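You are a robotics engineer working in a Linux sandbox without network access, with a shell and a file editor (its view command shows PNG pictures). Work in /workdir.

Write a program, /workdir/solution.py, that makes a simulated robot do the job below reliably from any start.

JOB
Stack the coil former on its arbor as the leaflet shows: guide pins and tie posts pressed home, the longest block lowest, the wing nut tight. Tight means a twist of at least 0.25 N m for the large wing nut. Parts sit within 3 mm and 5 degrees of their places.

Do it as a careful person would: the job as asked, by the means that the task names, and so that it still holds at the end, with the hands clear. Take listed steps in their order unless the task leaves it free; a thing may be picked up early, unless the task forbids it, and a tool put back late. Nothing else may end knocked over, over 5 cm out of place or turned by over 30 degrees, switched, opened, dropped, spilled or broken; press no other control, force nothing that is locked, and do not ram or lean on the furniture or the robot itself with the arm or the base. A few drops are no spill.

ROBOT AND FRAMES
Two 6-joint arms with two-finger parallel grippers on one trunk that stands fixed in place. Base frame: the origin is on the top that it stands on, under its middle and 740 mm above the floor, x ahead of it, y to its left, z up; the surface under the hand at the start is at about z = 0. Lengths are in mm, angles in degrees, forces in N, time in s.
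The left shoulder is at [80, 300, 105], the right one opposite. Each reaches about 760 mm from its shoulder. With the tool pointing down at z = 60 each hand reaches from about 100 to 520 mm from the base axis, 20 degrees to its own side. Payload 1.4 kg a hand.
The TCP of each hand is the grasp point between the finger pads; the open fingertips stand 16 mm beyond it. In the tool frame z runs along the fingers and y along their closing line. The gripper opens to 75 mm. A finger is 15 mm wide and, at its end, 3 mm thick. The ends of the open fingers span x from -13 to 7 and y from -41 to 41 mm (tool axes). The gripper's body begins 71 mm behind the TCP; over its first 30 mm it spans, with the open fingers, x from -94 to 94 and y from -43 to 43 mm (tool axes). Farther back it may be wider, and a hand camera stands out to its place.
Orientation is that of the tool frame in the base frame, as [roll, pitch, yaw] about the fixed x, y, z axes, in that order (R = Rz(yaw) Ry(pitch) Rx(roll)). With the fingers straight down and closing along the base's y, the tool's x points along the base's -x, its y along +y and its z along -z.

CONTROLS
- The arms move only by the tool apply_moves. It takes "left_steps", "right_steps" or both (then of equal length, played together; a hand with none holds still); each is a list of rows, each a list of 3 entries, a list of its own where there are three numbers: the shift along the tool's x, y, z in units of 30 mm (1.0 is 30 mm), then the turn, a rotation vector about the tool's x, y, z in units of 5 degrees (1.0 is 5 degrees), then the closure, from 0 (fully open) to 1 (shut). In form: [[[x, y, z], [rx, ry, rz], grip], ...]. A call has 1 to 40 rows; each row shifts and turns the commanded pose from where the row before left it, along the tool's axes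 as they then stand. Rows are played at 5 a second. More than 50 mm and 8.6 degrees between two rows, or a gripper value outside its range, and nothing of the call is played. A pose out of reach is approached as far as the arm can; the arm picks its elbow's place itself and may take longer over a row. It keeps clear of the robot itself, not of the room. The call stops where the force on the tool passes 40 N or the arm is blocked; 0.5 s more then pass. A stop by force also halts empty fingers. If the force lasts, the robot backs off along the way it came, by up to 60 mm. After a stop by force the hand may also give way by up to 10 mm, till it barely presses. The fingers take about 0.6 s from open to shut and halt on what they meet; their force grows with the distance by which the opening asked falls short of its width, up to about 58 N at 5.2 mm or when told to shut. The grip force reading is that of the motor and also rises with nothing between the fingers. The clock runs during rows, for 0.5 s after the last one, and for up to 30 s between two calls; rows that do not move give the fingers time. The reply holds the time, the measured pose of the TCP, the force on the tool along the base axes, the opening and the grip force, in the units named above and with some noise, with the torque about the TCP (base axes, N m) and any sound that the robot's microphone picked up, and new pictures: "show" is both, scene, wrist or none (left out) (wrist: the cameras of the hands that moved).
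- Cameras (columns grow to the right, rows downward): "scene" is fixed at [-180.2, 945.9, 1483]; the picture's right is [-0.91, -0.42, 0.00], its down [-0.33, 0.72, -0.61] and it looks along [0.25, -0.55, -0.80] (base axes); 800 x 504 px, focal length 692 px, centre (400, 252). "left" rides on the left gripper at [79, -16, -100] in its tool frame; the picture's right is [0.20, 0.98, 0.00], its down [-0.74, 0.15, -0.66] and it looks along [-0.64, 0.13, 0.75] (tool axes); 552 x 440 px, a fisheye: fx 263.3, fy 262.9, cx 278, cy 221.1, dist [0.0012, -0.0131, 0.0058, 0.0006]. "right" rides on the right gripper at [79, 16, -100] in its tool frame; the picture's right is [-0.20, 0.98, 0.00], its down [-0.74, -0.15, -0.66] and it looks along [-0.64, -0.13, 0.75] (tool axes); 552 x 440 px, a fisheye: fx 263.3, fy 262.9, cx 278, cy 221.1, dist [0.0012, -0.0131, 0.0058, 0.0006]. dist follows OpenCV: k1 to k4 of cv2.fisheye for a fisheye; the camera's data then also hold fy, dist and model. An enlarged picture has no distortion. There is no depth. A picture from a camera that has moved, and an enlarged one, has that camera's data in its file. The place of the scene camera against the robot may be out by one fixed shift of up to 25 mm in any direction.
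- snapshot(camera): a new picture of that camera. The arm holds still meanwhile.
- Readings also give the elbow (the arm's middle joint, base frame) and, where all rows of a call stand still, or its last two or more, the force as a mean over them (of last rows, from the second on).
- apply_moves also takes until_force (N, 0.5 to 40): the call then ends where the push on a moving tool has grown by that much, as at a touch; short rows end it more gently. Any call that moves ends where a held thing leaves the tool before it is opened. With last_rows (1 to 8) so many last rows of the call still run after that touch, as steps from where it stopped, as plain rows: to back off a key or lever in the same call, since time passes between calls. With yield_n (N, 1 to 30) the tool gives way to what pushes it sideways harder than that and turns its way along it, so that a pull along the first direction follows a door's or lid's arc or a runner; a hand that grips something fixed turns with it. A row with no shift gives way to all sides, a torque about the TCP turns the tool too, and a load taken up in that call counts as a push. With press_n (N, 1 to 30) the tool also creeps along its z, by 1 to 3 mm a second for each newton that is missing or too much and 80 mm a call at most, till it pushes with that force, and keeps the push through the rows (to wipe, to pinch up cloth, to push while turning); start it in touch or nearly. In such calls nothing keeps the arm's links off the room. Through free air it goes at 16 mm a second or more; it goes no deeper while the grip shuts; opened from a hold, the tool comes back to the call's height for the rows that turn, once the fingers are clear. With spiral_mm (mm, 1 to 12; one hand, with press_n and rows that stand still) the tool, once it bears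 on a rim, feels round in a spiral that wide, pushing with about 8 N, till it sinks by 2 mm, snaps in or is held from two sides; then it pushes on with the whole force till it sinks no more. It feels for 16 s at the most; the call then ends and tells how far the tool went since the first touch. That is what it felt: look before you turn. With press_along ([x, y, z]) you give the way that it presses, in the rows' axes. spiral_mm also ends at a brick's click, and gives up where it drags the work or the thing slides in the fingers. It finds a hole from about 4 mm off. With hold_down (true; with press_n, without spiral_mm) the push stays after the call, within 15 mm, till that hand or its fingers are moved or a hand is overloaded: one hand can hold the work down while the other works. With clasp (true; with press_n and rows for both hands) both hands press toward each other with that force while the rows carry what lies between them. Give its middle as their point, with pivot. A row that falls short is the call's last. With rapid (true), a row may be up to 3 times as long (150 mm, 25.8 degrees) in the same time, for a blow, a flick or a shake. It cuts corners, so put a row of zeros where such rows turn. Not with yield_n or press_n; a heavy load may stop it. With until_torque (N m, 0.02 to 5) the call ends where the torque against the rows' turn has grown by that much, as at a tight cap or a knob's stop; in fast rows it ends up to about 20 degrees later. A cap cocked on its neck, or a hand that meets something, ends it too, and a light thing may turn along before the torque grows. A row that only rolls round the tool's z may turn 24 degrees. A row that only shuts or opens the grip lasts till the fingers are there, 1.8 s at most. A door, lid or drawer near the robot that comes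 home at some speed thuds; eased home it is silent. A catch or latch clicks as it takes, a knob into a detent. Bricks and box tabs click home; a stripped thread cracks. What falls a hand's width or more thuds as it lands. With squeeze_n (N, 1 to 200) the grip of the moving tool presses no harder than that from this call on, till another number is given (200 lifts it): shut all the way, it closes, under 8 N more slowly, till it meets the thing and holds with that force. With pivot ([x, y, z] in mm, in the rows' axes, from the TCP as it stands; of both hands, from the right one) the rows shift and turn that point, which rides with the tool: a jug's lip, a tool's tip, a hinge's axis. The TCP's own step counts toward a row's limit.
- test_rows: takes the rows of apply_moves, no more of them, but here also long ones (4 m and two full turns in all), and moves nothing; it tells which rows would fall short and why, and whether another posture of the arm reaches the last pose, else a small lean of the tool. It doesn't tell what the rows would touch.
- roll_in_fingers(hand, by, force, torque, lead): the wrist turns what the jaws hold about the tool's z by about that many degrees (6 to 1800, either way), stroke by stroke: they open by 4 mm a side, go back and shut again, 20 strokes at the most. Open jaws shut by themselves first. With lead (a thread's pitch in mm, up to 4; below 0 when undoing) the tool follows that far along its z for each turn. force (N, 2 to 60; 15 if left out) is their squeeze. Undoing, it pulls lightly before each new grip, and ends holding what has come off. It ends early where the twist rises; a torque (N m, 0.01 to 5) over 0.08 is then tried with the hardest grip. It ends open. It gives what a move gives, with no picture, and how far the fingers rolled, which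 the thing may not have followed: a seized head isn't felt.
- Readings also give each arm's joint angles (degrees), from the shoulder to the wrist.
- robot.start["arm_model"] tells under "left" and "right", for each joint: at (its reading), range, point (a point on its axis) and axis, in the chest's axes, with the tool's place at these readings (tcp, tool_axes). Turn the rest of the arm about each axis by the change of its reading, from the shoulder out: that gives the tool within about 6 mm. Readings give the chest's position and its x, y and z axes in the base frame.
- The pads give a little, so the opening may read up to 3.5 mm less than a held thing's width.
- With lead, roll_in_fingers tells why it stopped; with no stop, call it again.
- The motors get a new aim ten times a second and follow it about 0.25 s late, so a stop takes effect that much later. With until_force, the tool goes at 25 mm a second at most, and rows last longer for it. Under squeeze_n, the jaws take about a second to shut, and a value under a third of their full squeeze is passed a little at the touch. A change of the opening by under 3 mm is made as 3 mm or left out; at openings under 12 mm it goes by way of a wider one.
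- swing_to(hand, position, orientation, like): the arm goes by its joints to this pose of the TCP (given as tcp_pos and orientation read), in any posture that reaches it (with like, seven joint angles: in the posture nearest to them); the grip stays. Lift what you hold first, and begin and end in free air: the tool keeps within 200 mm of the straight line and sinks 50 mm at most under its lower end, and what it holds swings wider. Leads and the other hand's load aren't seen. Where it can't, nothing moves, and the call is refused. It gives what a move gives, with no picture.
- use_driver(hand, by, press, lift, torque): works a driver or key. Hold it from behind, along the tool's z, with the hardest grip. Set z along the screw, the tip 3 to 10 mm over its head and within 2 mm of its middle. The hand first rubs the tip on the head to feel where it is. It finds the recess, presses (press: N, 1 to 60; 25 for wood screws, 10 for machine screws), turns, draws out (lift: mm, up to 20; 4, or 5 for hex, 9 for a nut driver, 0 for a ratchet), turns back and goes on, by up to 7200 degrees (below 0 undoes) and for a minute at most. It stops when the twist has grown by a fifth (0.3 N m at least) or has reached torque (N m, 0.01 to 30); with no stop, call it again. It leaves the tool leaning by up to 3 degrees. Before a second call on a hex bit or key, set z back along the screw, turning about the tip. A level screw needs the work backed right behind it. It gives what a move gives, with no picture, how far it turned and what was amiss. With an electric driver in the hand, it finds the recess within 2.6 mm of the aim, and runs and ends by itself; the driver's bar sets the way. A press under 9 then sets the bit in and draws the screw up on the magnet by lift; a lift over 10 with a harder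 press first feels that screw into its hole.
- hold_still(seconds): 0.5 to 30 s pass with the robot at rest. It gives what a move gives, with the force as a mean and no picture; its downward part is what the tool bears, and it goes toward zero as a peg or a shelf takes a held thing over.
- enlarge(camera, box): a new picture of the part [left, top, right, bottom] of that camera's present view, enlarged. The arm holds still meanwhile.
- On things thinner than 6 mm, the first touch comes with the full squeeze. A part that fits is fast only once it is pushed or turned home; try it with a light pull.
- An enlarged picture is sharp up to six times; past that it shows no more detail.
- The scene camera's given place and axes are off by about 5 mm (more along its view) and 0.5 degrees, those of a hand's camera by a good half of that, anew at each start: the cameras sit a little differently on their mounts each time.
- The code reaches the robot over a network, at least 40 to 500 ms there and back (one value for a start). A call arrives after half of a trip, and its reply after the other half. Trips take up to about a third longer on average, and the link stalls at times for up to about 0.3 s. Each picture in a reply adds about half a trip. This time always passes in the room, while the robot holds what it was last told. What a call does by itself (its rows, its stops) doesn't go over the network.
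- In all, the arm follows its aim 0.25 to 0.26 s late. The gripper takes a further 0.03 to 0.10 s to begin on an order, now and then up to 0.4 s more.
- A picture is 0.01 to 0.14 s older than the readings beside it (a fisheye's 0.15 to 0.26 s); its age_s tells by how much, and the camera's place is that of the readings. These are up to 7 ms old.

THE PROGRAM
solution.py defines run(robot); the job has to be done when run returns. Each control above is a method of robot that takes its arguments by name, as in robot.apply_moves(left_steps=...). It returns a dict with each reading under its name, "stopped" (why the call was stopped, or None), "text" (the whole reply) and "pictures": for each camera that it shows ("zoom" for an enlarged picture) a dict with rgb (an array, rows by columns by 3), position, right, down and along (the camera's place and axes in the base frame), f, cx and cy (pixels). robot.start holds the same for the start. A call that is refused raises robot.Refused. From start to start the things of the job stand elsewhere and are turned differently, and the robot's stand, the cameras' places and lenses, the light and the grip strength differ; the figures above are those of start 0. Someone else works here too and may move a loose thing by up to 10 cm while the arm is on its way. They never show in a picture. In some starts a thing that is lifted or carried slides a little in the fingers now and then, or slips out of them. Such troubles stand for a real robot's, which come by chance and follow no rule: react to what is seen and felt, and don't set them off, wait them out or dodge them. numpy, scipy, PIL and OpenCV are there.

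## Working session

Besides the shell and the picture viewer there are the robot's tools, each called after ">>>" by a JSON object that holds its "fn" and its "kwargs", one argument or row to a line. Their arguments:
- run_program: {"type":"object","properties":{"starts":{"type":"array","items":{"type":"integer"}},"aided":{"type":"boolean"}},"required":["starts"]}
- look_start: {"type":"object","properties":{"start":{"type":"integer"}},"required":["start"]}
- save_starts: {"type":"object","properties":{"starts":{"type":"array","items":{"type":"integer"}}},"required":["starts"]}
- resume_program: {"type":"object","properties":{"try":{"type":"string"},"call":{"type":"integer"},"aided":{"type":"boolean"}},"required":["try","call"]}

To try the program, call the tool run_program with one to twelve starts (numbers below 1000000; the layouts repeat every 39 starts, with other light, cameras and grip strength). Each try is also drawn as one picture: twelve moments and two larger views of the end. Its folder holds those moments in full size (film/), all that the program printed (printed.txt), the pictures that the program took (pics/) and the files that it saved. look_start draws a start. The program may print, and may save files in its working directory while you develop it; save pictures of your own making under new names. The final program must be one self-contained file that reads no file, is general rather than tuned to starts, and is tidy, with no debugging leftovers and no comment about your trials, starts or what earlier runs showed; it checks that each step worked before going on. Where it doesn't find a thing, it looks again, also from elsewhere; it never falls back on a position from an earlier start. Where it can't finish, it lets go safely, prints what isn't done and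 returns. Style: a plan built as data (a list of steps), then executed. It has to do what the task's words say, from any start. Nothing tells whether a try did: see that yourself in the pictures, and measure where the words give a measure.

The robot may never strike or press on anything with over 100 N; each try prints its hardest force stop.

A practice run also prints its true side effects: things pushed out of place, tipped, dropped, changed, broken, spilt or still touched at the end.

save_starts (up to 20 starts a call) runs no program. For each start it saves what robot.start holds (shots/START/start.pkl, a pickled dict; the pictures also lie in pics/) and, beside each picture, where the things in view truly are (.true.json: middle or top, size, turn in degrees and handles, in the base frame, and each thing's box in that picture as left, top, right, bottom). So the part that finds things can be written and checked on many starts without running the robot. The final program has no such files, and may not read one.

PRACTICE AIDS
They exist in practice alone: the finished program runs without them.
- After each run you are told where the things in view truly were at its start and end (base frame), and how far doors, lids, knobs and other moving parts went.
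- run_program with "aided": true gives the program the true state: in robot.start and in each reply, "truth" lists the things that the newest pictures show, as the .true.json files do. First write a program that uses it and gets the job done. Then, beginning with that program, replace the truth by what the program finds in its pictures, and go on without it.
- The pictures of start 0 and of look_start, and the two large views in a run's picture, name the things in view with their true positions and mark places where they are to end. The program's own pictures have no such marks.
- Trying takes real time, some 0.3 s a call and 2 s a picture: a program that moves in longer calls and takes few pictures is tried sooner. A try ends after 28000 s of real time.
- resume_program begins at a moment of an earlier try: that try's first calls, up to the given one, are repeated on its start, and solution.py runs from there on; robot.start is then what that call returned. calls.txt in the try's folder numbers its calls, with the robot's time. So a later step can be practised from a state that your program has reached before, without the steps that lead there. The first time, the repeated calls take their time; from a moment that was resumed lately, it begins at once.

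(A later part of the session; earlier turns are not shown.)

```bash
cd /workdir && cat src/65_search.py src/70_world.py src/75_grasps.py
```

```text
# --------------------------------------------------------------------------------------------- finding things

LYING = (6, 6, 1, 0.7, 0.7, 8)          # how far a thing that lies on the table may be from a guess


def tint_of(kind, colours):
    return TINTS[kind.tint](*np.moveaxis(colours + 8, -1, 0))


def looks_like(kind, view, pose, blockers):
    """How much of its tint the picture has where a thing of this kind would be."""
    shape = kind.shape
    points = shape.cloud[~shape.hides(carry(inverse(pose), view.eye), shape.cloud, -0.3)]
    points = carry(pose, points)
    points = points[view.shows(points, blockers)]
    return np.median(tint_of(kind, view.sample(view.image, view.pixels(points)[None]))) if len(points) else 0.0


@functools.lru_cache(maxsize=None)
def footprints(kind, cell):
    """Filters that answer to the kind's outline on a map with cells of this size, for a ring of turns."""
    half = int((kind.shape.radius + 14) / cell)
    filters = {}
    for yaw in range(0, 180, 15):
        inside = np.zeros((2 * half + 1,) * 2, np.uint8)
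        for hull in kind.shape.hulls:
            corners = carry(turn(Z, yaw) @ kind.rests[0], hull.points)[:, :2] / cell + half
            cv2.fillConvexPoly(inside, cv2.convexHull(corners.round().astype(np.int32)), 1)
        away = cv2.distanceTransform(1 - inside, cv2.DIST_L2, 3) * cell
        around = (away > 4) & (away < 13)
        filters[yaw] = np.float32(inside / inside.sum() - around / around.sum())
    return filters


def blobs(kind, view, cover, height, bench):
    """Places and turns at which a map of the table at this height shows the kind's colour and outline."""
    cell = 2.5
    x, y = np.meshgrid(*(np.arange(max(view.eye[axis] - 400, low), min(view.eye[axis] + 400, high), cell)
                         for axis, (low, high) in enumerate(bench.T)))
    points = np.stack([x, y, np.full(x.shape, height)], -1)
    pixels = view.pixels(points)
    usable = view.frames(points) & (unit(view.eye - points)[..., Z] > 0.4) & (view.sample(cover, pixels) < 0.1)
    tints = np.float32(tint_of(kind, view.sample(view.image, pixels)).clip(0, 1) * usable)
    filters = footprints(kind, cell)
    answers = np.array([cv2.filter2D(tints, -1, kernel, borderType=cv2.BORDER_CONSTANT) for kernel in filters.values()])
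    best = answers.max(0) * usable
    while best.max() > 0.2:
        at = np.unravel_index(best.argmax(), best.shape)
        yield x[at], y[at], list(filters)[answers[(slice(None), *at)].argmax()]
        best[np.hypot(x - x[at], y - y[at]) < 0.8 * kind.shape.radius] = 0


def best_fit(kind, view, guesses, reach, spread, blockers, tries=3):
    """The best supported fit that starts from one of the guesses, which are poses on the table."""
    fits = [Fit(np.eye(4), 0.0, 0.0)]
    for pose in align(kind.shape, guesses, reach, [view], blockers)[:tries]:
        middle = carry(pose, kind.shape.middle)
        level = carry(min(guesses, key=lambda guess: abs(guess - pose)[:3, :3].sum()), kind.shape.middle)[Z]
        slide = (middle - view.eye) * (level - middle[Z]) / (middle - view.eye)[Z]
        fits.append(fit(kind.shape, shift(*slide) @ pose, shift(*middle + slide), spread, [view], blockers))
    return max(fits, key=lambda found: found.support)


def guesses_at(kind, x, y, yaw):
    turns = range(0, 360, 15) if kind is NUT else [half + off for half in range(0, kind.period, 180) for off in (-7, 0, 7)]
    return [shift(x, y) @ turn(Z, yaw + by) @ rest for rest in kind.rests for by in turns]


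def search(kind, view, blockers, bench, count, spread=LYING):
    """Fits for the likeliest places of this kind in the view; at most so many places are tried."""
    top = carry(kind.rests[0], kind.shape.hulls[0].points)[:, Z].max()
    height = top if kind.rests[0][Z, Z] > 0.9 else top / 2
    for x, y, yaw in itertools.islice(blobs(kind, view, view.cover(blockers), height, bench), count):
        yield best_fit(kind, view, guesses_at(kind, x, y, yaw), 12, spread, blockers)


# ------------------------------------------------------------------------------------------------------- world

TALLEST, LOWEST_FLIGHT = 120.0, 10.0    # floors for the hands while something is lost, and while nothing is
UNSEEN = Kind("unseen", Shape([box((280, 430), (-260, 260), (110, BASE_TOP + SHAFT)),     # arbor and leaflet
                               box((530, 570), (-450, 450), (110, 260))], step=20, spacing=20))


def steepness(sight):
    return np.degrees(np.arcsin(-sight[..., Z]))


class World:
    """The two hands and all that is known about the table."""

    def __init__(self, robot):
        self.hands = [Hand(robot, "left"), Hand(robot, "right")]
        self.arbor = Thing(ARBOR)
        self.things = [self.arbor, Thing(UNSEEN, np.eye(4))]
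        self.things += [Thing(kind) for kind, count in LOOSE.items() for _ in range(count)]
        self.bench = np.array([(-60.0, -420.0), (680.0, 420.0)])
        self.floor = TALLEST            # the hands stay above this
        self.last_seen = None           # where a thing was that has been lost
        self.setbacks = 0               # in the present step; each of them leads to other grips and viewpoints
        self.calibration = Calibration(self.hands, self.arbor)

    def other(self, hand):
        return self.hands[hand is self.hands[0]]

    def all(self, kind):
        return [thing for thing in self.things if thing.kind is kind]

    def lost(self, kind):
        return [thing for thing in self.all(kind) if thing.pose is None]

    def bodies(self, without=()):
        """All that stands or lies somewhere, as (shape, pose, allowance)."""
        held = [hand.held for hand in self.hands]
        bodies = [(thing.kind.shape, thing.pose, 0.3 if thing.placed or thing is self.arbor else 2.0)
                  for thing in self.things if thing.pose is not None and thing not in (*without, *held)]
        return bodies + ([] if self.arbor.pose is None else [(SOCKET.shape, self.arbor.pose, -0.5)])

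    def blockers(self, *without):
        """All that may hide something from a camera."""
        loads = [(hand.held.kind.shape, hand.load, 1.5) for hand in self.hands
                 if hand.held not in (None, *without)]
        return self.bodies(without) + loads + [(gripper(round(hand.opening)), hand.pose, 1.0) for hand in self.hands]

    def go(self, hand, joints, without=()):
        if abs(joints - hand.joints).max() > 2:
            hand.follow(Space(self, hand, without).route(joints), CARRY if hand.held else TRAVEL)

    def look_at(self, hand, target, distances, cost, blockers=()):
        self.go(hand, Space(self, hand).vantage(np.asarray(target, float), distances, cost, blockers))
        return View(hand, hand.picture())

    def closeup(self, hand, point, span):
        """An enlarged view of about so many mm round a point."""
        whole = View(hand, hand.first_picture)
        half = np.clip(span / 2 / norm(point - whole.eye) * whole.picture["f"], 46, 150)
        centre = np.clip(whole.pixels(point), half, np.array(whole.image.shape[1::-1]) - half)
        return View(hand, hand.picture(np.concatenate([centre - half, centre + half]).round().astype(int).tolist()))

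    # -- getting to know the arms

    def sight_fingers(self, view):
        """Learn from the open fingers how the camera sits on its mount."""
        shape = Shape(fingers(view.hand.opening, 2), step=2)
        guesses = [shift(*view.pose[:3, Z] * depth) @ view.tool for depth in range(-8, 9, 2)]
        found = max((fit(shape, view.tool, view.pose, ArmModel.SPREAD[9:15], [view], None, guess=guess)
                     for guess in align(shape, guesses, 6, [view], None)[:3]), key=lambda found: found.support)
        if found.support > 0.3:
            self.calibration.add(view, found, of_arbor=False)

    def sight_arbor(self, view, start, doubt, blockers=()):
        """Fit the arbor in the camera's frame; the camera's place and aim are in doubt by so many degrees."""
        tilts = np.linspace(-doubt, doubt, 5 if doubt > 2 else 3 if doubt > 0.5 else 1) * (doubt > 0.5)
        guesses = [start @ turn(X, a) @ turn(Y, b) @ turn(Z, c) for a in tilts for b in tilts for c in tilts[::2]]
        spread = doubt * np.array([4, 4, 4, 1, 1, 1])
        return max((fit(ARBOR.shape, start, view.pose, spread, [view], blockers, guess=guess)
                    for guess in align(ARBOR.shape, guesses, 2 + 7 * doubt, [view], blockers)[:6]),
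                   key=lambda found: found.support, default=Fit(start, 0.0, 0.0))

    def find_arbor(self, hand):
        for y in (0, 130, -130, 260, -260, 60, -60):
            view = self.look_at(hand, (360, y, 80), (330, 370, 410, 450),
                                lambda joints, sight: abs(steepness(sight) - 48) + 0.1 * norm(joints - REST))
            for rough in search(ARBOR, view, [], self.bench, 5, (20, 20, 15, 4, 4, 6)):
                if rough.support > 0.4:
                    level = shift(*where(rough.pose)[:2], BASE_TOP) @ turn(Z, yaw_of(rough.pose) % 180)
                    found = self.sight_arbor(view, level, 5)
                    if found.support > 0.72 and found.seen > 0.6:
                        self.arbor.pose = level
                        self.calibration.add(view, found)
                        self.calibration.solve(4)
                        return view
        raise Setback("the arbor was not found")

    def calibrate(self, hand, views):
        """Look at the arbor from postures as unlike as can be, and correct the arm's model by what is seen."""
        def cost(joints, sight):
            unlike = cdist(joints * weights, np.array([REST] + [view.joints for view in views]) * weights).min(1)
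            return np.maximum(abs(steepness(sight) - 42) - 17, 0) * 5 - unlike

        weights = np.array([1, 1, 0.8, 0.6, 0.8, 0.4])
        for _ in range(12):
            self.bench = BENCH + where(self.arbor.pose)[:2]
            with contextlib.suppress(Setback):
                self.go(hand, Space(self, hand).vantage(carry(self.arbor.pose, (0, 0, 45)), (230, 280, 330), cost))
            views.append(View(hand, hand.picture()))
            known = sum(of_arbor for _, of_arbor, *_ in self.calibration.sightings[hand])
            found = self.sight_arbor(views[-1], self.arbor.pose, (6, 4, 3, 2, 1.5, 1)[min(known, 5)])
            if found.support > 0.7:
                self.calibration.add(views[-1], found)
                self.sight_fingers(views[-1])
                self.calibration.solve(3)
                if known >= 6:
                    return views
        raise Setback(f"the {hand.name} camera does not make out the arbor")

    def get_ready(self):
        """Calibrate both arms, and find the leaflet, which leans back behind the arbor, and the parts."""
        left, right = self.hands
        for hand in self.hands:
            hand.anchor()
            self.sight_fingers(View(hand, hand.first_picture))
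        self.go(right, REST)
        views = self.calibrate(left, [self.find_arbor(left)])
        self.go(left, REST)
        views += self.calibrate(right, [])
        self.things.remove(self.all(UNSEEN)[0])
        for view in views:
            view.pose = view.hand.model.camera(view.joints)
        starts = [shift(*where(self.arbor.pose)[:2]) @ shift(x, y) @ turn(Y, 30)
                  for x in (170, 190, 210) for y in range(-100, 101, 25)]
        fits = [fit(LEAFLET.shape, start, shift(*where(start)), (20, 20, 1, 0.3, 1, 5), views, self.bodies(),
                    (12, 10, 7, 4, 2)) for start in starts]
        self.things.append(Thing(LEAFLET, max(fits, key=lambda found: found.support).pose))
        self.survey(where(self.arbor.pose))

    # -- finding the loose things

    def locate(self, kind, pose, view, blockers, spread=LYING):
        """The pose of a thing that should be near this pose, if the view bears that out."""
        middle = shift(*carry(pose, kind.shape.middle))
        guesses = [middle @ turn(Z, by) @ inverse(middle) @ pose for by in (-4, 0, 4)]
        if kind is NUT:
            guesses += guesses_at(kind, *where(middle)[:2], 0)
        found = best_fit(kind, view, guesses, 6, spread, blockers, 6 if kind is NUT else 2)
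        if found.support > 0.55 and found.seen > 0.5 and looks_like(kind, view, found.pose, blockers) > 0.2:
            return found
        return None

    def locate_pin(self, pose, view, blockers, reach=3):
        """Likewise for a pin that stands in its block, where it may lean a little."""
        neck = pose @ shift(z=20)
        guesses = [neck @ turn(X, a) @ turn(Y, b) @ shift(z=-20) for a in (-2.5, 0, 2.5) for b in (-2.5, 0, 2.5)]
        spread = (reach / 2, reach / 2, reach / 3, 2.5, 2.5, 0.01)
        found = max((fit(PIN.shape, pose, neck, spread, [view], blockers, guess=guess)
                     for guess in align(PIN.shape, guesses, reach, [view], blockers)[:4]),
                    key=lambda found: found.support, default=Fit(pose, 0.0, 0.0))
        return found if found.support > 0.55 else None

    def spot(self, kind, view):
        """Give lost things of this kind a place where the view, and a closer one, show them."""
        hand = view.hand
        for rough in search(kind, view, self.blockers(), self.bench, len(self.lost(kind)) + 2):
            blockers = self.blockers()
            middle = carry(rough.pose, kind.shape.middle)
            if (not self.lost(kind) or rough.support < 0.4 or rough.seen < 0.6
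                    or looks_like(kind, view, rough.pose, blockers) < 0.2
                    or min(shape.distance(carry(inverse(pose), [middle]))[0] for shape, pose, _ in blockers) < 3):
                continue
            found = rough
            if kind.shape.radius < 30 or rough.support < 0.8 or kind in LOOKALIKES:
                close = self.closeup(hand, middle, 200)
                found = self.locate(kind, rough.pose, close, blockers)
                if found and kind in LOOKALIKES:
                    rivals = [best_fit(rival, close, guesses_at(rival, *middle[:2], yaw_of(found.pose)), 14, LYING, blockers)
                              for rival in LOOKALIKES if rival is not kind]
                    if found.support < max([0.65] + [rival.support for rival in rivals]):
                        continue
            if found:
                self.lost(kind)[0].pose = found.pose
                if kind is PLATE and found.pose[Z, 3] > 7:
                    self.things.append(Thing(RIBS, found.pose))

    def spot_pins(self, view):
        """Give lost pins a place where they stand in their block."""
        block = self.all(PIN_BLOCK)[0].pose
        for x in (-25, 25):
            pose = block @ shift(x, 0, 5)
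            taken = any(pin.pose is not None and norm(where(pin.pose) - where(pose)) < 10 for pin in self.all(PIN))
            blockers = self.blockers()
            if self.lost(PIN) and not taken and view.shows(carry(pose, [(0, 0, 40), (0, 0, 108)]), blockers).all():
                found = self.locate_pin(pose, self.closeup(view.hand, carry(pose, (0, 0, 65)), 180), blockers)
                if found:
                    self.lost(PIN)[0].pose = found.pose

    def survey(self, near):
        """Look the table over, from this point outward, until every loose thing has been found."""
        x, y = grid(*(np.arange(low + 30, high - 20, 40) for low, high in self.bench.T))
        cells = np.column_stack([x, y, np.full(len(x), 10)])
        reach = np.min([norm(cells - arm_base(side)) for side in (1, -1)], 0)
        cells = cells[(reach > 90) & (reach < 680) & (cells[:, X] > 20)]
        self.floor = TALLEST
        for steep in np.roll((62, 50, 72), -(self.setbacks // 2)):
            unseen = np.ones(len(cells), bool)
            while unseen.any():
                crowd = (cdist(cells, cells[unseen]) < 170).sum(1)
                best = np.argmax(np.where(unseen, np.sqrt(crowd) - norm(cells - near) / 90, -np.inf))
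                hand = self.hands[int(cells[best, Y] < 0)]
                unseen &= norm(cells - cells[best]) > 60
                try:
                    self.go(self.other(hand), REST)
                    view = self.look_at(hand, cells[best], (260, 300, 340, 380, 420), lambda joints, sight: (
                        abs(steepness(sight) - steep) + 0.1 * norm(joints - hand.joints)))
                except Setback:
                    continue
                for kind in LOOSE:
                    if kind is PIN and not self.lost(PIN_BLOCK):
                        self.spot_pins(view)
                    if self.lost(kind) and (kind is not PIN or self.last_seen is not None):
                        self.spot(kind, view)
                if not any(self.lost(kind) for kind in LOOSE):
                    self.floor = LOWEST_FLIGHT
                    return
                ring = cells[:, None] + [(40, 0, 0), (-40, 0, 0), (0, 40, 0), (0, -40, 0)]
                clear = view.shows(ring.reshape(-1, 3), []).reshape(-1, 4).all(1)
                unseen &= ~(clear & (unit(view.eye - cells)[:, Z] > 0.65))
            if self.lost(PIN) and not any(pin.pose is not None for pin in self.all(PIN)):
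                self.all(PIN_BLOCK)[0].pose = self.all(POST_BLOCK)[0].pose = None
        self.floor = LOWEST_FLIGHT


# ----------------------------------------------------------------------------------------------- choosing grips

ABOVE = 40.0                            # a hand looks at a thing from so far above its grip


@dataclass
class Step:
    """One part and its seat.  Heights are those of the part's foot above the arbor's base."""
    action: object
    kind: Kind
    x: float                            # along the base
    rim: float                          # where it first meets the arbor
    free: float                         # at or below which it may be let go
    home: float                         # where it ends


@dataclass
class Grasp:
    rating: float
    hand: Hand = None
    thing: Thing = None
    grip: np.ndarray = None             # the tool in the thing's frame


@dataclass
class Placing:
    rating: float
    seat: np.ndarray = None             # the thing's pose at height zero
    low: float = None                   # how far down the hand can take it


def spins(kind):
    return turn(Z, np.arange(0, 360, kind.spin))


def ajar(kind, by):
    return min(kind.width + by, OPEN)


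def plan_placing(space, arbor, step, grip):
    """How a hand with this grip best puts the part on the arbor."""
    seats = arbor @ shift(step.x) @ spins(step.kind)
    opening = ajar(step.kind, 8)
    crosswise = -4 * abs((seats @ grip)[:, :3, Y] @ arbor[:3, Y]) * (step.kind is PIN)
    rating, n = space.best_way(seats @ grip, shift(z=np.linspace(step.free, step.rim + 10, 4)), opening, crosswise)
    if n is None:
        return Placing(rating)
    low = step.free
    for height in np.arange(step.home, step.free, 3)[::-1]:
        joints = space.hand.model.joints(shift(z=height) @ seats[n] @ grip)
        if leeway(joints) < 3 or space.clearance(joints, opening) < 4:
            break
        low = height
    return Placing(rating - 0.3 * (low - step.home), seats[n], low)


def plan_picking(space, thing, grip, rise):
    """How a hand best takes this grip on a thing that is then to rise by so much."""
    kind = thing.kind
    grips = spins(kind) @ grip
    tools = thing.pose @ grips
    fingers_open = gripper(round(ajar(kind, 14)))
    fits = np.array([fingers_open.distance(carry(inverse(each), kind.shape.cloud)).min() > 1.5 for each in grips])
    level = np.where(fits & (abs(tools[:, Z, Y]) < 0.3), -30 * abs(tools[:, Z, Y]), -np.inf)
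    rating, n = space.best_way(tools, shift(z=np.linspace(0, rise, 4)), ajar(kind, 20), level)
    return Grasp(rating, space.hand, thing, None if n is None else grips[n])


def plan_regrasp(world, hand, step):
    """A free place on the table where this hand can lay its load, so that it can be taken with a better grip."""
    thing, kind = hand.held, hand.held.kind
    tilt = turn(Z, -yaw_of(thing.pose, Z if kind.period == 360 else X)) @ shift(*-where(thing.pose)) @ thing.pose
    if kind is PIN:
        tilt = min(PIN.rests[0] @ spins(PIN), key=lambda lying: (lying @ inverse(hand.hold))[Z, Z])
    x, y, yaw = grid(np.arange(120, 521, 40), np.arange(-480, 481, 40), np.arange(0, 360, 30))
    spots = shift(x, y) @ turn(Z, yaw) @ resting(kind.shape, tilt)
    here = Space(world, hand, others=REST, floor=0)
    outline = here.points[here.points[:, Z] < 60][::3, :2]
    gaps = cdist(where(spots[::12])[:, :2], outline).min(1).repeat(12) - kind.shape.radius
    spots = spots[(gaps > 15) & (y > world.bench[0, Y] + 120)]
    rises = shift(z=np.linspace(0, ABOVE, 3))
    room = leeway(hand.model.joints(rises[:, None] @ spots @ inverse(hand.hold))).min(0)
    bonus = np.where(room > 5, np.minimum(room, 15) - norm(where(spots) - where(world.arbor.pose)) / 100, -np.inf)
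    spaces = {taker: Space(world, taker, others=REST, floor=0) for taker in world.hands}
    ends = [(plan_placing(spaces[taker], world.arbor.pose, step, grip).rating, taker, grip)
            for taker in world.hands for grip in kind.grips]
    for rating, taker, grip in sorted(ends, key=lambda end: -end[0]):
        grips = spins(kind) @ grip
        grip = grips[np.argmin((tilt @ grips)[:, Z, Z] + abs(tilt @ grips)[:, Z, Y])]
        for _ in range(8 if np.isfinite(rating) else 0):
            rating, n = spaces[taker].best_way(spots @ grip, rises, ajar(kind, 20), bonus)
            if n is None:
                break
            if here.best_way(spots[[n]] @ inverse(hand.hold), rises, ajar(kind, 14))[1] is not None:
                return spots[n]
            bonus[n] = -np.inf
    raise Setback(f"there is no place to take the {kind.name} anew")
```

```bash
cd /workdir && cat src/80_handling.py src/85_steps.py src/90_plan.py
```

```text
# ---------------------------------------------------------------------------------------------------- handling

IN_HAND = (2, 0.7, 2, 1, 4, 1)          # how far a held thing may be from where it was, in the tool frame


class Handler(World):
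    """Takes parts up and brings them to the arbor."""

    def spare(self, kind):
        """The things of this kind that are known and not yet in place."""
        return [thing for thing in self.all(kind) if thing.pose is not None and not thing.placed]

    def holder(self):
        return next((hand for hand in self.hands if hand.held), None)

    def depth(self, step, pose):
        """How far past the step's rim a part at this pose has gone onto the arbor; zero if it is elsewhere."""
        x, y, z = where(inverse(self.arbor.pose @ shift(step.x)) @ pose)
        return max(step.rim - z, 0.0) if math.hypot(x, y) < 8 and z > step.home - 8 else 0.0

    def choose(self, step):
        """The best grip on a part for this step; one that also suits the arbor if there is any."""
        things = [thing for thing in self.spare(step.kind) if self.depth(step, thing.pose)] or self.spare(step.kind)
        whim = np.random.default_rng(self.setbacks)
        options = []
        for hand in self.hands:
            space = Space(self, hand, things, REST, 0)
            options += [(max(plan_placing(space, self.arbor.pose, step, grip).rating, -100) - norm(where(grip)[:2]) / 3
                         + whim.uniform(0, 3 * self.setbacks), hand, grip) for grip in step.kind.grips]
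        spaces = {(hand, thing): Space(self, hand, [thing], REST, 0) for hand in self.hands for thing in things}
        best = Grasp(-np.inf)
        for rating, hand, grip in sorted(options, key=lambda option: -option[0]):
            for thing in things if rating + 15 > best.rating else ():
                grasp = plan_picking(spaces[hand, thing], thing, grip, max(ABOVE, self.depth(step, thing.pose) + 10))
                grasp.rating += rating - norm(thing.middle - arm_base(hand.side)) / 40
                best = max(best, grasp, key=lambda grasp: grasp.rating)
        if best.hand is None:
            raise Setback(f"no {step.kind.name} lies where it can be gripped")
        return best

    def look_again(self, hand, thing):
        """Bring a loose thing's pose up to date from close by; it is lost if it isn't there."""
        view, blockers = self.closeup(hand, thing.middle, 170), self.blockers(thing)
        if thing.kind is PIN and thing.pose[Z, Z] > 0.9:
            found = self.locate_pin(thing.pose, view, blockers, 9)
        else:
            found = self.locate(thing.kind, thing.pose, view, blockers, (4, 4, 1.5, 1, 1, 6))
        if not found:
            self.mislay(thing)
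            raise Setback(f"the {thing.kind.name} is no longer where it was")
        thing.pose = found.pose

    def mislay(self, thing):
        """Forget where a thing is; with a pin that stood in its block, also the block and the other pin."""
        block = self.all(PIN_BLOCK)[0]
        self.last_seen = thing.middle
        if thing.kind is PIN and block.pose is not None and norm(where(thing.pose) - where(block.pose)) < 32:
            for each in (block, *self.spare(PIN)):
                each.pose = None
        thing.pose = None

    def seize(self, grasp):
        """Look at the thing from above its grip, go down and shut the fingers on it."""
        hand, thing, kind = grasp.hand, grasp.thing, grasp.thing.kind
        self.go(self.other(hand), REST)
        hand.grip(ajar(kind, 30))
        planned = thing.pose @ grasp.grip
        self.go(hand, hand.model.joints(shift(z=ABOVE) @ planned))
        self.look_again(hand, thing)
        grips = spins(kind) @ grasp.grip
        grip = grips[np.argmin(abs(thing.pose @ grips - planned)[:, :3, :3].sum((1, 2)))]
        tool = thing.pose @ grip
        if strides(np.array([planned, tool]))[0] > 40 or norm(where(tool) - where(planned)) > 10:
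            raise Setback(f"the {kind.name} lies otherwise than it did")
        hand.closure = 1 - ajar(kind, 16) / OPEN
        hand.line(shift(z=14) @ tool)
        for _ in range(2):
            hand.line(tool, CREEP)
            if norm(where(hand.pose) - where(tool)) < 1.5:
                break
        hand.grip(0)
        if not kind.width - 4.5 < hand.opening < kind.width + 2:
            hand.grip(ajar(kind, 16))
            hand.line(shift(z=ABOVE) @ tool)
            raise Setback(f"the fingers did not close well on the {kind.name}")
        hand.held, hand.hold = thing, inverse(grip)
        return hand

    def slide(self, hand, start, rise):
        """Move the load straight up or down from a pose, in short stages so that the arm is not wound up if it
        catches; returns whether it got there."""
        for stage in np.linspace(0, rise, math.ceil(abs(rise) / 14) + 1)[1:]:
            tool = shift(z=stage) @ start @ inverse(hand.hold)
            for _ in range(3):
                hand.line(tool, 7, free=False)
                self.check_grip(hand)
                if (tool - hand.pose)[Z, 3] * np.sign(rise) < 7:
                    break
                hand.relax()
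                hand.line(shift(z=-20 * np.sign(rise)) @ tool, CREEP, free=False)
            else:
                return False
        return True

    def lift(self, hand, step):
        """Raise the load off the table, or off the arbor, and see how it sits in the fingers."""
        depth = self.depth(step, hand.load)
        if not depth:
            hand.line(shift(z=ABOVE) @ hand.pose)
        elif not self.slide(hand, hand.load, depth + 10):
            self.let_go(hand)
            raise Setback(f"the {step.kind.name} sticks on the arbor")
        self.sight_load(hand)

    def check_grip(self, hand):
        if hand.has_dropped:
            raise Setback(f"the {self.let_go(hand).kind.name} slipped out of the fingers")

    def true_view(self, hand, point, span):
        """An enlarged view whose pose is corrected by what it shows of the arbor."""
        view = self.closeup(hand, point, span)
        found = self.sight_arbor(view, self.arbor.pose, 0.25, self.blockers(self.arbor))
        if found.support > 0.5:
            view.pose = self.arbor.pose @ inverse(found.pose) @ view.pose
        return view

    def sight_load(self, hand, watched=False):
        """See how the thing sits in the fingers; with the other hand watching, against the arbor."""
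        self.check_grip(hand)
        kind, start = hand.held.kind, hand.load
        middle = carry(start, kind.shape.middle)
        views = [self.true_view(each, middle, 150) for each in self.hands] if watched else [self.closeup(hand, middle, 150)]
        blockers, fits = self.blockers(hand.held), [Fit(start, 0.0, 0.0)]
        for slack, enough in ((1, 0.6), (3, 0.42)):
            tilts = np.arange(-4 * slack, 4 * slack + 1) * 70 / kind.shape.radius
            depths = (0,) if watched else np.arange(1 - slack, slack, 2) * 3
            guesses = [shift(*views[0].pose[:3, Z] * depth) @ hand.pose @ turn(Y, tilt) @ hand.hold
                       for tilt in tilts for depth in depths]
            spread = np.multiply(IN_HAND, [slack, 1, slack, 1, slack, 1])
            fits += [fit(kind.shape, start, hand.pose, spread, views, blockers, guess=guess)
                     for guess in align(kind.shape, guesses, 3 * slack, views, blockers)[:4]]
            found = max(fits, key=lambda found: found.support)
            if found.support > enough:
                hand.hold = inverse(hand.pose) @ found.pose
                return
        raise Setback(f"the {kind.name} does not show well in the fingers")

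    def withdraw(self, hand, distance=55.0):
        """Take the open fingers away from what they are round: upward or backward, whichever has more room."""
        space, ways = Space(self, hand, floor=0), []
        for share in np.linspace(0, 1, 5):
            way = unit((1 - share) * np.array([0, 0, 1.0]) - share * hand.pose[:3, Z])
            path = hand.model.joints(shift(*np.outer(way, np.linspace(0, distance, 8)[1:])) @ hand.pose)
            path = path[np.minimum.accumulate(leeway(path)) > 1]
            gaps = np.array([space.clearance(joints, hand.opening) for joints in path])
            ways.append((np.where(gaps < 2, 20 * (gaps - 2), 5 + gaps.clip(max=10)).sum(), path))
        path = max(ways, key=lambda way: way[0])[1]
        if len(path):
            hand.follow(path, SLOW)

    def let_go(self, hand):
        thing = hand.held
        thing.pose, hand.held = hand.load, None
        hand.grip(ajar(thing.kind, 12))
        return thing

    def put_down(self, hand, pose):
        thing, tool = hand.held, pose @ inverse(hand.hold)
        self.go(hand, hand.model.joints(shift(z=ABOVE) @ tool))
        self.check_grip(hand)
        hand.line(shift(z=8) @ tool)
        hand.line(shift(z=-2) @ tool, CREEP, free=False)
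        self.let_go(hand).pose = pose
        hand.line(shift(z=ABOVE) @ tool)
        self.look_again(hand, thing)

    def fetch(self, step):
        """Get the step's part into a hand that can seat it; returns the hand and how."""
        for _ in range(4):
            hand = self.holder()
            if hand is None or self.depth(step, hand.load):
                hand = hand or self.seize(self.choose(step))
                self.lift(hand, step)
            placing = plan_placing(Space(self, hand, (), REST, 0), self.arbor.pose, step, inverse(hand.hold))
            if placing.seat is not None:
                return hand, placing
            self.put_down(hand, plan_regrasp(self, hand, step))
        raise Setback(f"the {step.kind.name} was not got into a good grip")

    def watch(self, hand, target, postures):
        """Put the other hand's camera where it sees the target from another side than this hand's does.

        This hand is going to take the postures, the first of them while it is watched.
        """
        watcher = self.other(hand)
        own = unit(target - where(hand.model.camera(hand.joints)))
        tool = hand.model.tool(postures[0])
        blockers = self.bodies() + [(hand.shape, shift(z=rise) @ tool, 4) for rise in (-10, 0, 15)]
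        blockers = [body for body in blockers if body[0].distance(carry(inverse(body[1]), [target]))[0] > body[2]]
        watcher.grip(OPEN)
        space = Space(self, watcher, others=[hand.joints, *postures])
        steep = (30, 48, 14)[self.setbacks % 3]
        self.go(watcher, space.vantage(target, (180, 215, 250, 300), lambda joints, sight: (
            abs(steepness(sight) - steep) + 60 * abs(sight @ own) + 0.05 * norm(joints - watcher.joints)), blockers))


# -------------------------------------------------------------------------------------------- seating the parts

HOLE_DEPTH = 10.0
PIN_TOPS = 108 - HOLE_DEPTH
THREAD = 99.0                           # the height at which the thread takes the nut
PITCH = 1.5
TIGHT = 0.45                            # N m: well over what is asked, as the arm's friction is in the reading


def height(hand, seat):
    """How far the hand's load is above its seat."""
    return (inverse(seat) @ hand.load)[Z, 3]


def is_past(hand, seat, level):
    """Whether the load is in line with its seat, and below this level."""
    return height(hand, seat) < level and norm(where(inverse(seat) @ hand.load)[:2]) < 1.3


def holding_at(hand, seat, heights):
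    """The tool's poses that have the load so far above its seat."""
    return shift(z=heights) @ seat @ inverse(hand.hold)


def bear_down(hand, seat, force):
    hand.push(holding_at(hand, seat, height(hand, seat) - min(force, 2)), (0, 0, -force), where(seat))


def about(frame, angles, rise=0.0):
    """Motions round and along the z axis of a frame."""
    return frame @ shift(z=rise) @ turn(Z, angles) @ inverse(frame)


class Builder(Handler):
    """Seats the parts on the arbor."""

    def present(self, step):
        """Fetch the step's part and hold it over its seat, in sight of both cameras."""
        hand, placing = self.fetch(step)
        seat = placing.seat
        above = hand.model.joints(holding_at(hand, seat, step.rim + np.array([25, 18, 10])))
        self.go(self.other(hand), REST)
        self.go(hand, above[np.argmax(np.minimum(leeway(above), 3))])
        self.check_grip(hand)
        way_down = hand.model.joints(holding_at(hand, seat, np.linspace(step.rim, placing.low, 4)))
        self.watch(hand, carry(seat, (0, 0, step.rim + 5)), way_down)
        self.sight_load(hand, watched=True)
        return hand, placing

    def enter(self, hand, seat, rim, depth):
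        """Lower the load till it is so deep past a rim; where it catches, lift it and aim anew."""
        for _ in range(8):
            hand.line(holding_at(hand, seat, rim + 7))
            hand.line(holding_at(hand, seat, rim + 3), CREEP)
            self.sight_load(hand, watched=True)
            hand.line(holding_at(hand, seat, rim - depth - 5), CREEP, free=False)
            self.sight_load(hand, watched=True)
            if not is_past(hand, seat, rim - depth):
                bear_down(hand, seat, 4)
                self.sight_load(hand, watched=True)
                bear_down(hand, seat, 0)
            if is_past(hand, seat, rim - depth):
                return
        raise Setback(f"the {hand.held.kind.name} does not go on")

    def sight_seated(self, thing, seat, heights, hands, enough=0.4):
        """See how high, and how far turned, a part sits on the arbor; returns the height."""
        kind, shape = thing.kind, thing.kind.shape
        target = carry(seat, shape.middle + (0, 0, np.mean(heights)))
        views = [self.true_view(hand, target, 130 + np.ptp(heights)) for hand in hands]
        blockers, guesses, fits = self.blockers(thing), [], [Fit(seat, 0.0, 0.0)]
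        for level in heights:
            turns_freely = kind is NUT or abs(level - PIN_TOPS) < 2
            guesses += [shift(z=level) @ seat @ turn(Z, by)
                        for by in np.arange(0, 180, 250 / shape.radius if turns_freely else 180)]
        for guess in align(shape, guesses, 1.5, views, blockers)[:6]:
            start = shift(*(where(seat) - where(guess))[:2]) @ guess
            fits.append(fit(shape, start, start, (0.5, 0.5, 3, 2, 2, 6), views, blockers, guess=guess))
        found = max(fits, key=lambda found: found.support)
        if found.support < enough:
            raise Setback(f"the {kind.name} does not show on the arbor")
        thing.pose = found.pose
        return (inverse(seat) @ found.pose)[Z, 3]

    def is_home(self, thing, seat, home, start, enough=0.4):
        """Whether a part that was let go at the height start now sits where it should."""
        heights = np.arange(home - 2, max(start, home) + 3, 2.5)
        thing.placed = self.sight_seated(thing, seat, heights, self.hands, enough) < home + 1
        if thing.placed and thing.kind is not NUT:
            thing.pose = shift(z=home) @ seat
        return thing.placed

    def leave(self, hand, step, seat):
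        """Let the load go, and see that it has sunk to its place."""
        thing, start = hand.held, height(hand, seat)
        self.let_go(hand).pose = shift(z=step.home) @ seat
        self.withdraw(hand)
        if not self.is_home(thing, seat, step.home, start):
            raise Setback(f"the {step.kind.name} sits too high")

    def press_in(self, step):
        """Set a pin or a post in its hole and press it home, harder each time that it is seen to stand proud."""
        if not self.holder() and any(self.depth(step, thing.pose) > 1 for thing in self.spare(step.kind)):
            hand = self.seize(self.choose(step))
            seat = shift(*carry(self.arbor.pose, (step.x, 0, 0))) @ turn(Z, yaw_of(hand.load))
        else:
            hand, placing = self.present(step)
            seat = placing.seat
            self.enter(hand, seat, step.rim, 1.5)
        thing, pressed = hand.held, holding_at(hand, seat, step.home)
        for force in (20, 28, 35):
            hand.grip(0)
            for share in (0.35, 0.7, 1, 0):
                hand.push(pressed, (0, 0, -force * share), where(seat))
            if hand.held:
                self.sight_load(hand, watched=True)
                if not is_past(hand, seat, step.rim - 1.5):
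                    raise Setback(f"the {step.kind.name} has missed its hole")
                self.let_go(hand).pose = shift(z=step.home) @ seat
            else:
                hand.grip(ajar(step.kind, 12))
            if self.is_home(thing, seat, step.home, step.rim - 3):
                return self.withdraw(hand)
        raise Setback(f"the {step.kind.name} does not go home")

    def stack(self, step):
        """Thread a plate or a block over the shaft and the guide pins, and lower it onto the stack."""
        hand, placing = self.present(step)
        for rim in (SHAFT, PIN_TOPS):
            self.enter(hand, placing.seat, rim, 4)
        level = height(hand, placing.seat)
        self.slide(hand, shift(z=level) @ placing.seat, placing.low - level)
        self.leave(hand, step, placing.seat)

    def set_on(self, step):
        """Slip the nut over the shaft, down to where the thread begins."""
        hand, placing = self.present(step)
        self.enter(hand, placing.seat, step.rim, 6)
        hand.line(holding_at(hand, placing.seat, max(placing.low, THREAD + 1)), CREEP, free=False)
        self.leave(hand, step, placing.seat)

    def inspect_seat(self, thing, step):
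        """Look from two sides whether a part is on the step's seat; it is lost if it doesn't show there."""
        seat = self.arbor.pose @ shift(step.x)
        hand = self.hands[int(seat[Y, 3] < 0)]
        target = carry(seat, (0, 0, step.home + 2 * step.kind.shape.middle[Z] + 2))
        self.go(self.other(hand), REST)
        hand.grip(OPEN)
        self.go(hand, Space(self, hand).vantage(target, (200, 240, 280), lambda joints, sight: (
            abs(steepness(sight) - 30 - 5 * self.setbacks) + 0.05 * norm(joints - REST)), self.bodies([thing])))
        thing.pose = None
        with contextlib.suppress(Setback):
            self.watch(hand, target, [hand.joints])
        with contextlib.suppress(Setback):
            self.is_home(thing, seat, step.home, step.rim - 5, enough=0.5)

    def recover(self, step):
        """After a setback: ease the arms, get the empty hands clear, and find out where the step's parts are."""
        for hand in self.hands:
            hand.relax()
            if hand.has_dropped:
                self.let_go(hand)
            if not hand.held and Space(self, hand, floor=0).clearance(hand.joints, hand.opening) < 8:
                self.withdraw(hand)
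        hand = self.holder()
        if hand:
            if self.setbacks % 3 == 0 and not self.depth(step, hand.load):
                self.put_down(hand, plan_regrasp(self, hand, step))
            return
        for thing in self.all(step.kind):
            if thing.pose is not None and not thing.placed and carry(thing.pose, step.kind.shape.corners)[:, Z].min() > 25:
                self.last_seen = thing.middle
            elif thing.pose is not None:
                continue
            if self.last_seen is not None and norm((self.last_seen - where(self.arbor.pose))[:2]) < 120:
                self.inspect_seat(thing, step)
            else:
                thing.pose = None
        if self.lost(step.kind):
            self.survey(where(self.arbor.pose) if self.last_seen is None else self.last_seen)

    def plan_turning(self, nut, step):
        """The hand that turns the nut, and its pose at the end of a stroke for a nut at height zero."""
        axis = self.arbor.pose
        headings, leans = grid(np.arange(0, 360, 10), np.arange(10, 56, 5))
        tools = np.array([shift(*where(axis)) @ shift(z=20) @ turn(Z, heading) @ pinch(lean, 5)
                          for heading, lean in zip(headings, leans)])
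        moves = about(axis, *grid([-5, 30, 65, 100], [step.home, THREAD + 3, THREAD + 25]))
        (rating, n), hand = max(((Space(self, hand, [nut], REST, 0).best_way(tools, moves, 66, -abs(leans - 20) / 2), hand)
                                 for hand in self.hands), key=lambda option: option[0][0])
        if n is None:
            raise Setback("no hand has room to turn the nut")
        return hand, tools[n], headings[n]

    def screw_down(self, step):
        """Turn the nut down in strokes of a quarter turn, gripping its neck and its wings' tips by turns."""
        nut, axis = self.all(NUT)[0], self.arbor.pose
        hand, tool, heading = self.plan_turning(nut, step)
        level = (inverse(axis) @ nut.pose)[Z, 3]
        sweep = lambda start, end: hand.model.joints(about(axis, np.linspace(start, end, 10), level) @ tool)
        self.go(self.other(hand), REST)
        hand.grip(66)
        self.go(hand, hand.model.joints(about(axis, 90, level + 25) @ tool))
        hand.line(about(axis, 90, level) @ tool)
        for _ in range(40):
            level = self.sight_seated(nut, axis, level + np.array([-1.5, 0, 1.5]), [hand])
            if level < step.home + 0.9:
                return
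            stroke = (yaw_of(nut.pose) - heading - 10) % 90 + 10
            if abs(stroke - 90) > 4:
                hand.follow(sweep(90, stroke))
            hand.grip(0)
            hand.follow(sweep(stroke, 0), 25, free=False)
            hand.grip(66)
            hand.follow(sweep(0, 90))
        raise Setback("the nut does not go down")


# -------------------------------------------------------------------------------------------------------- plan

ATTEMPTS = 9                            # at one step


def pressed(kind, x):
    return Step(Builder.press_in, kind, x, rim=0, free=-HOLE_DEPTH, home=-HOLE_DEPTH)


def stacked(kind, home):
    return Step(Builder.stack, kind, 0, rim=SHAFT, free=max(home, 70), home=home)


PLAN = [
    pressed(PIN, -20), pressed(PIN, 20),
    stacked(PLATE, 0), stacked(RED, 5),
    stacked(PLATE, 17), stacked(YELLOW, 22),
    stacked(PLATE, 34), stacked(GREEN, 39),
    stacked(PLATE, 51), stacked(BLUE, 56),
    stacked(PLATE, 68), stacked(WHITE, 73),
    stacked(PLATE, 85),
    pressed(POST, -70), pressed(POST, 70),
    Step(Builder.set_on, NUT, 0, rim=SHAFT, free=112, home=THREAD),
    Step(Builder.screw_down, NUT, 0, rim=THREAD, free=90, home=90),
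]


def carry_out(builder, step):
    """Do one step, trying again in other ways after a setback."""
    placed = lambda: sum(thing.placed for thing in builder.things)
    before = placed()
    for builder.setbacks in range(ATTEMPTS):
        try:
            if builder.setbacks:
                builder.recover(step)
            if placed() == before:
                step.action(builder, step)
            return
        except Setback as setback:
            print(f"Setback: {setback}.")
    raise Setback(f"the {step.kind.name} was given up")


def run(robot):
    builder = Builder(robot)
    builder.get_ready()
    for step in PLAN:
        carry_out(builder, step)
    for hand in builder.hands:
        builder.go(hand, REST)
```

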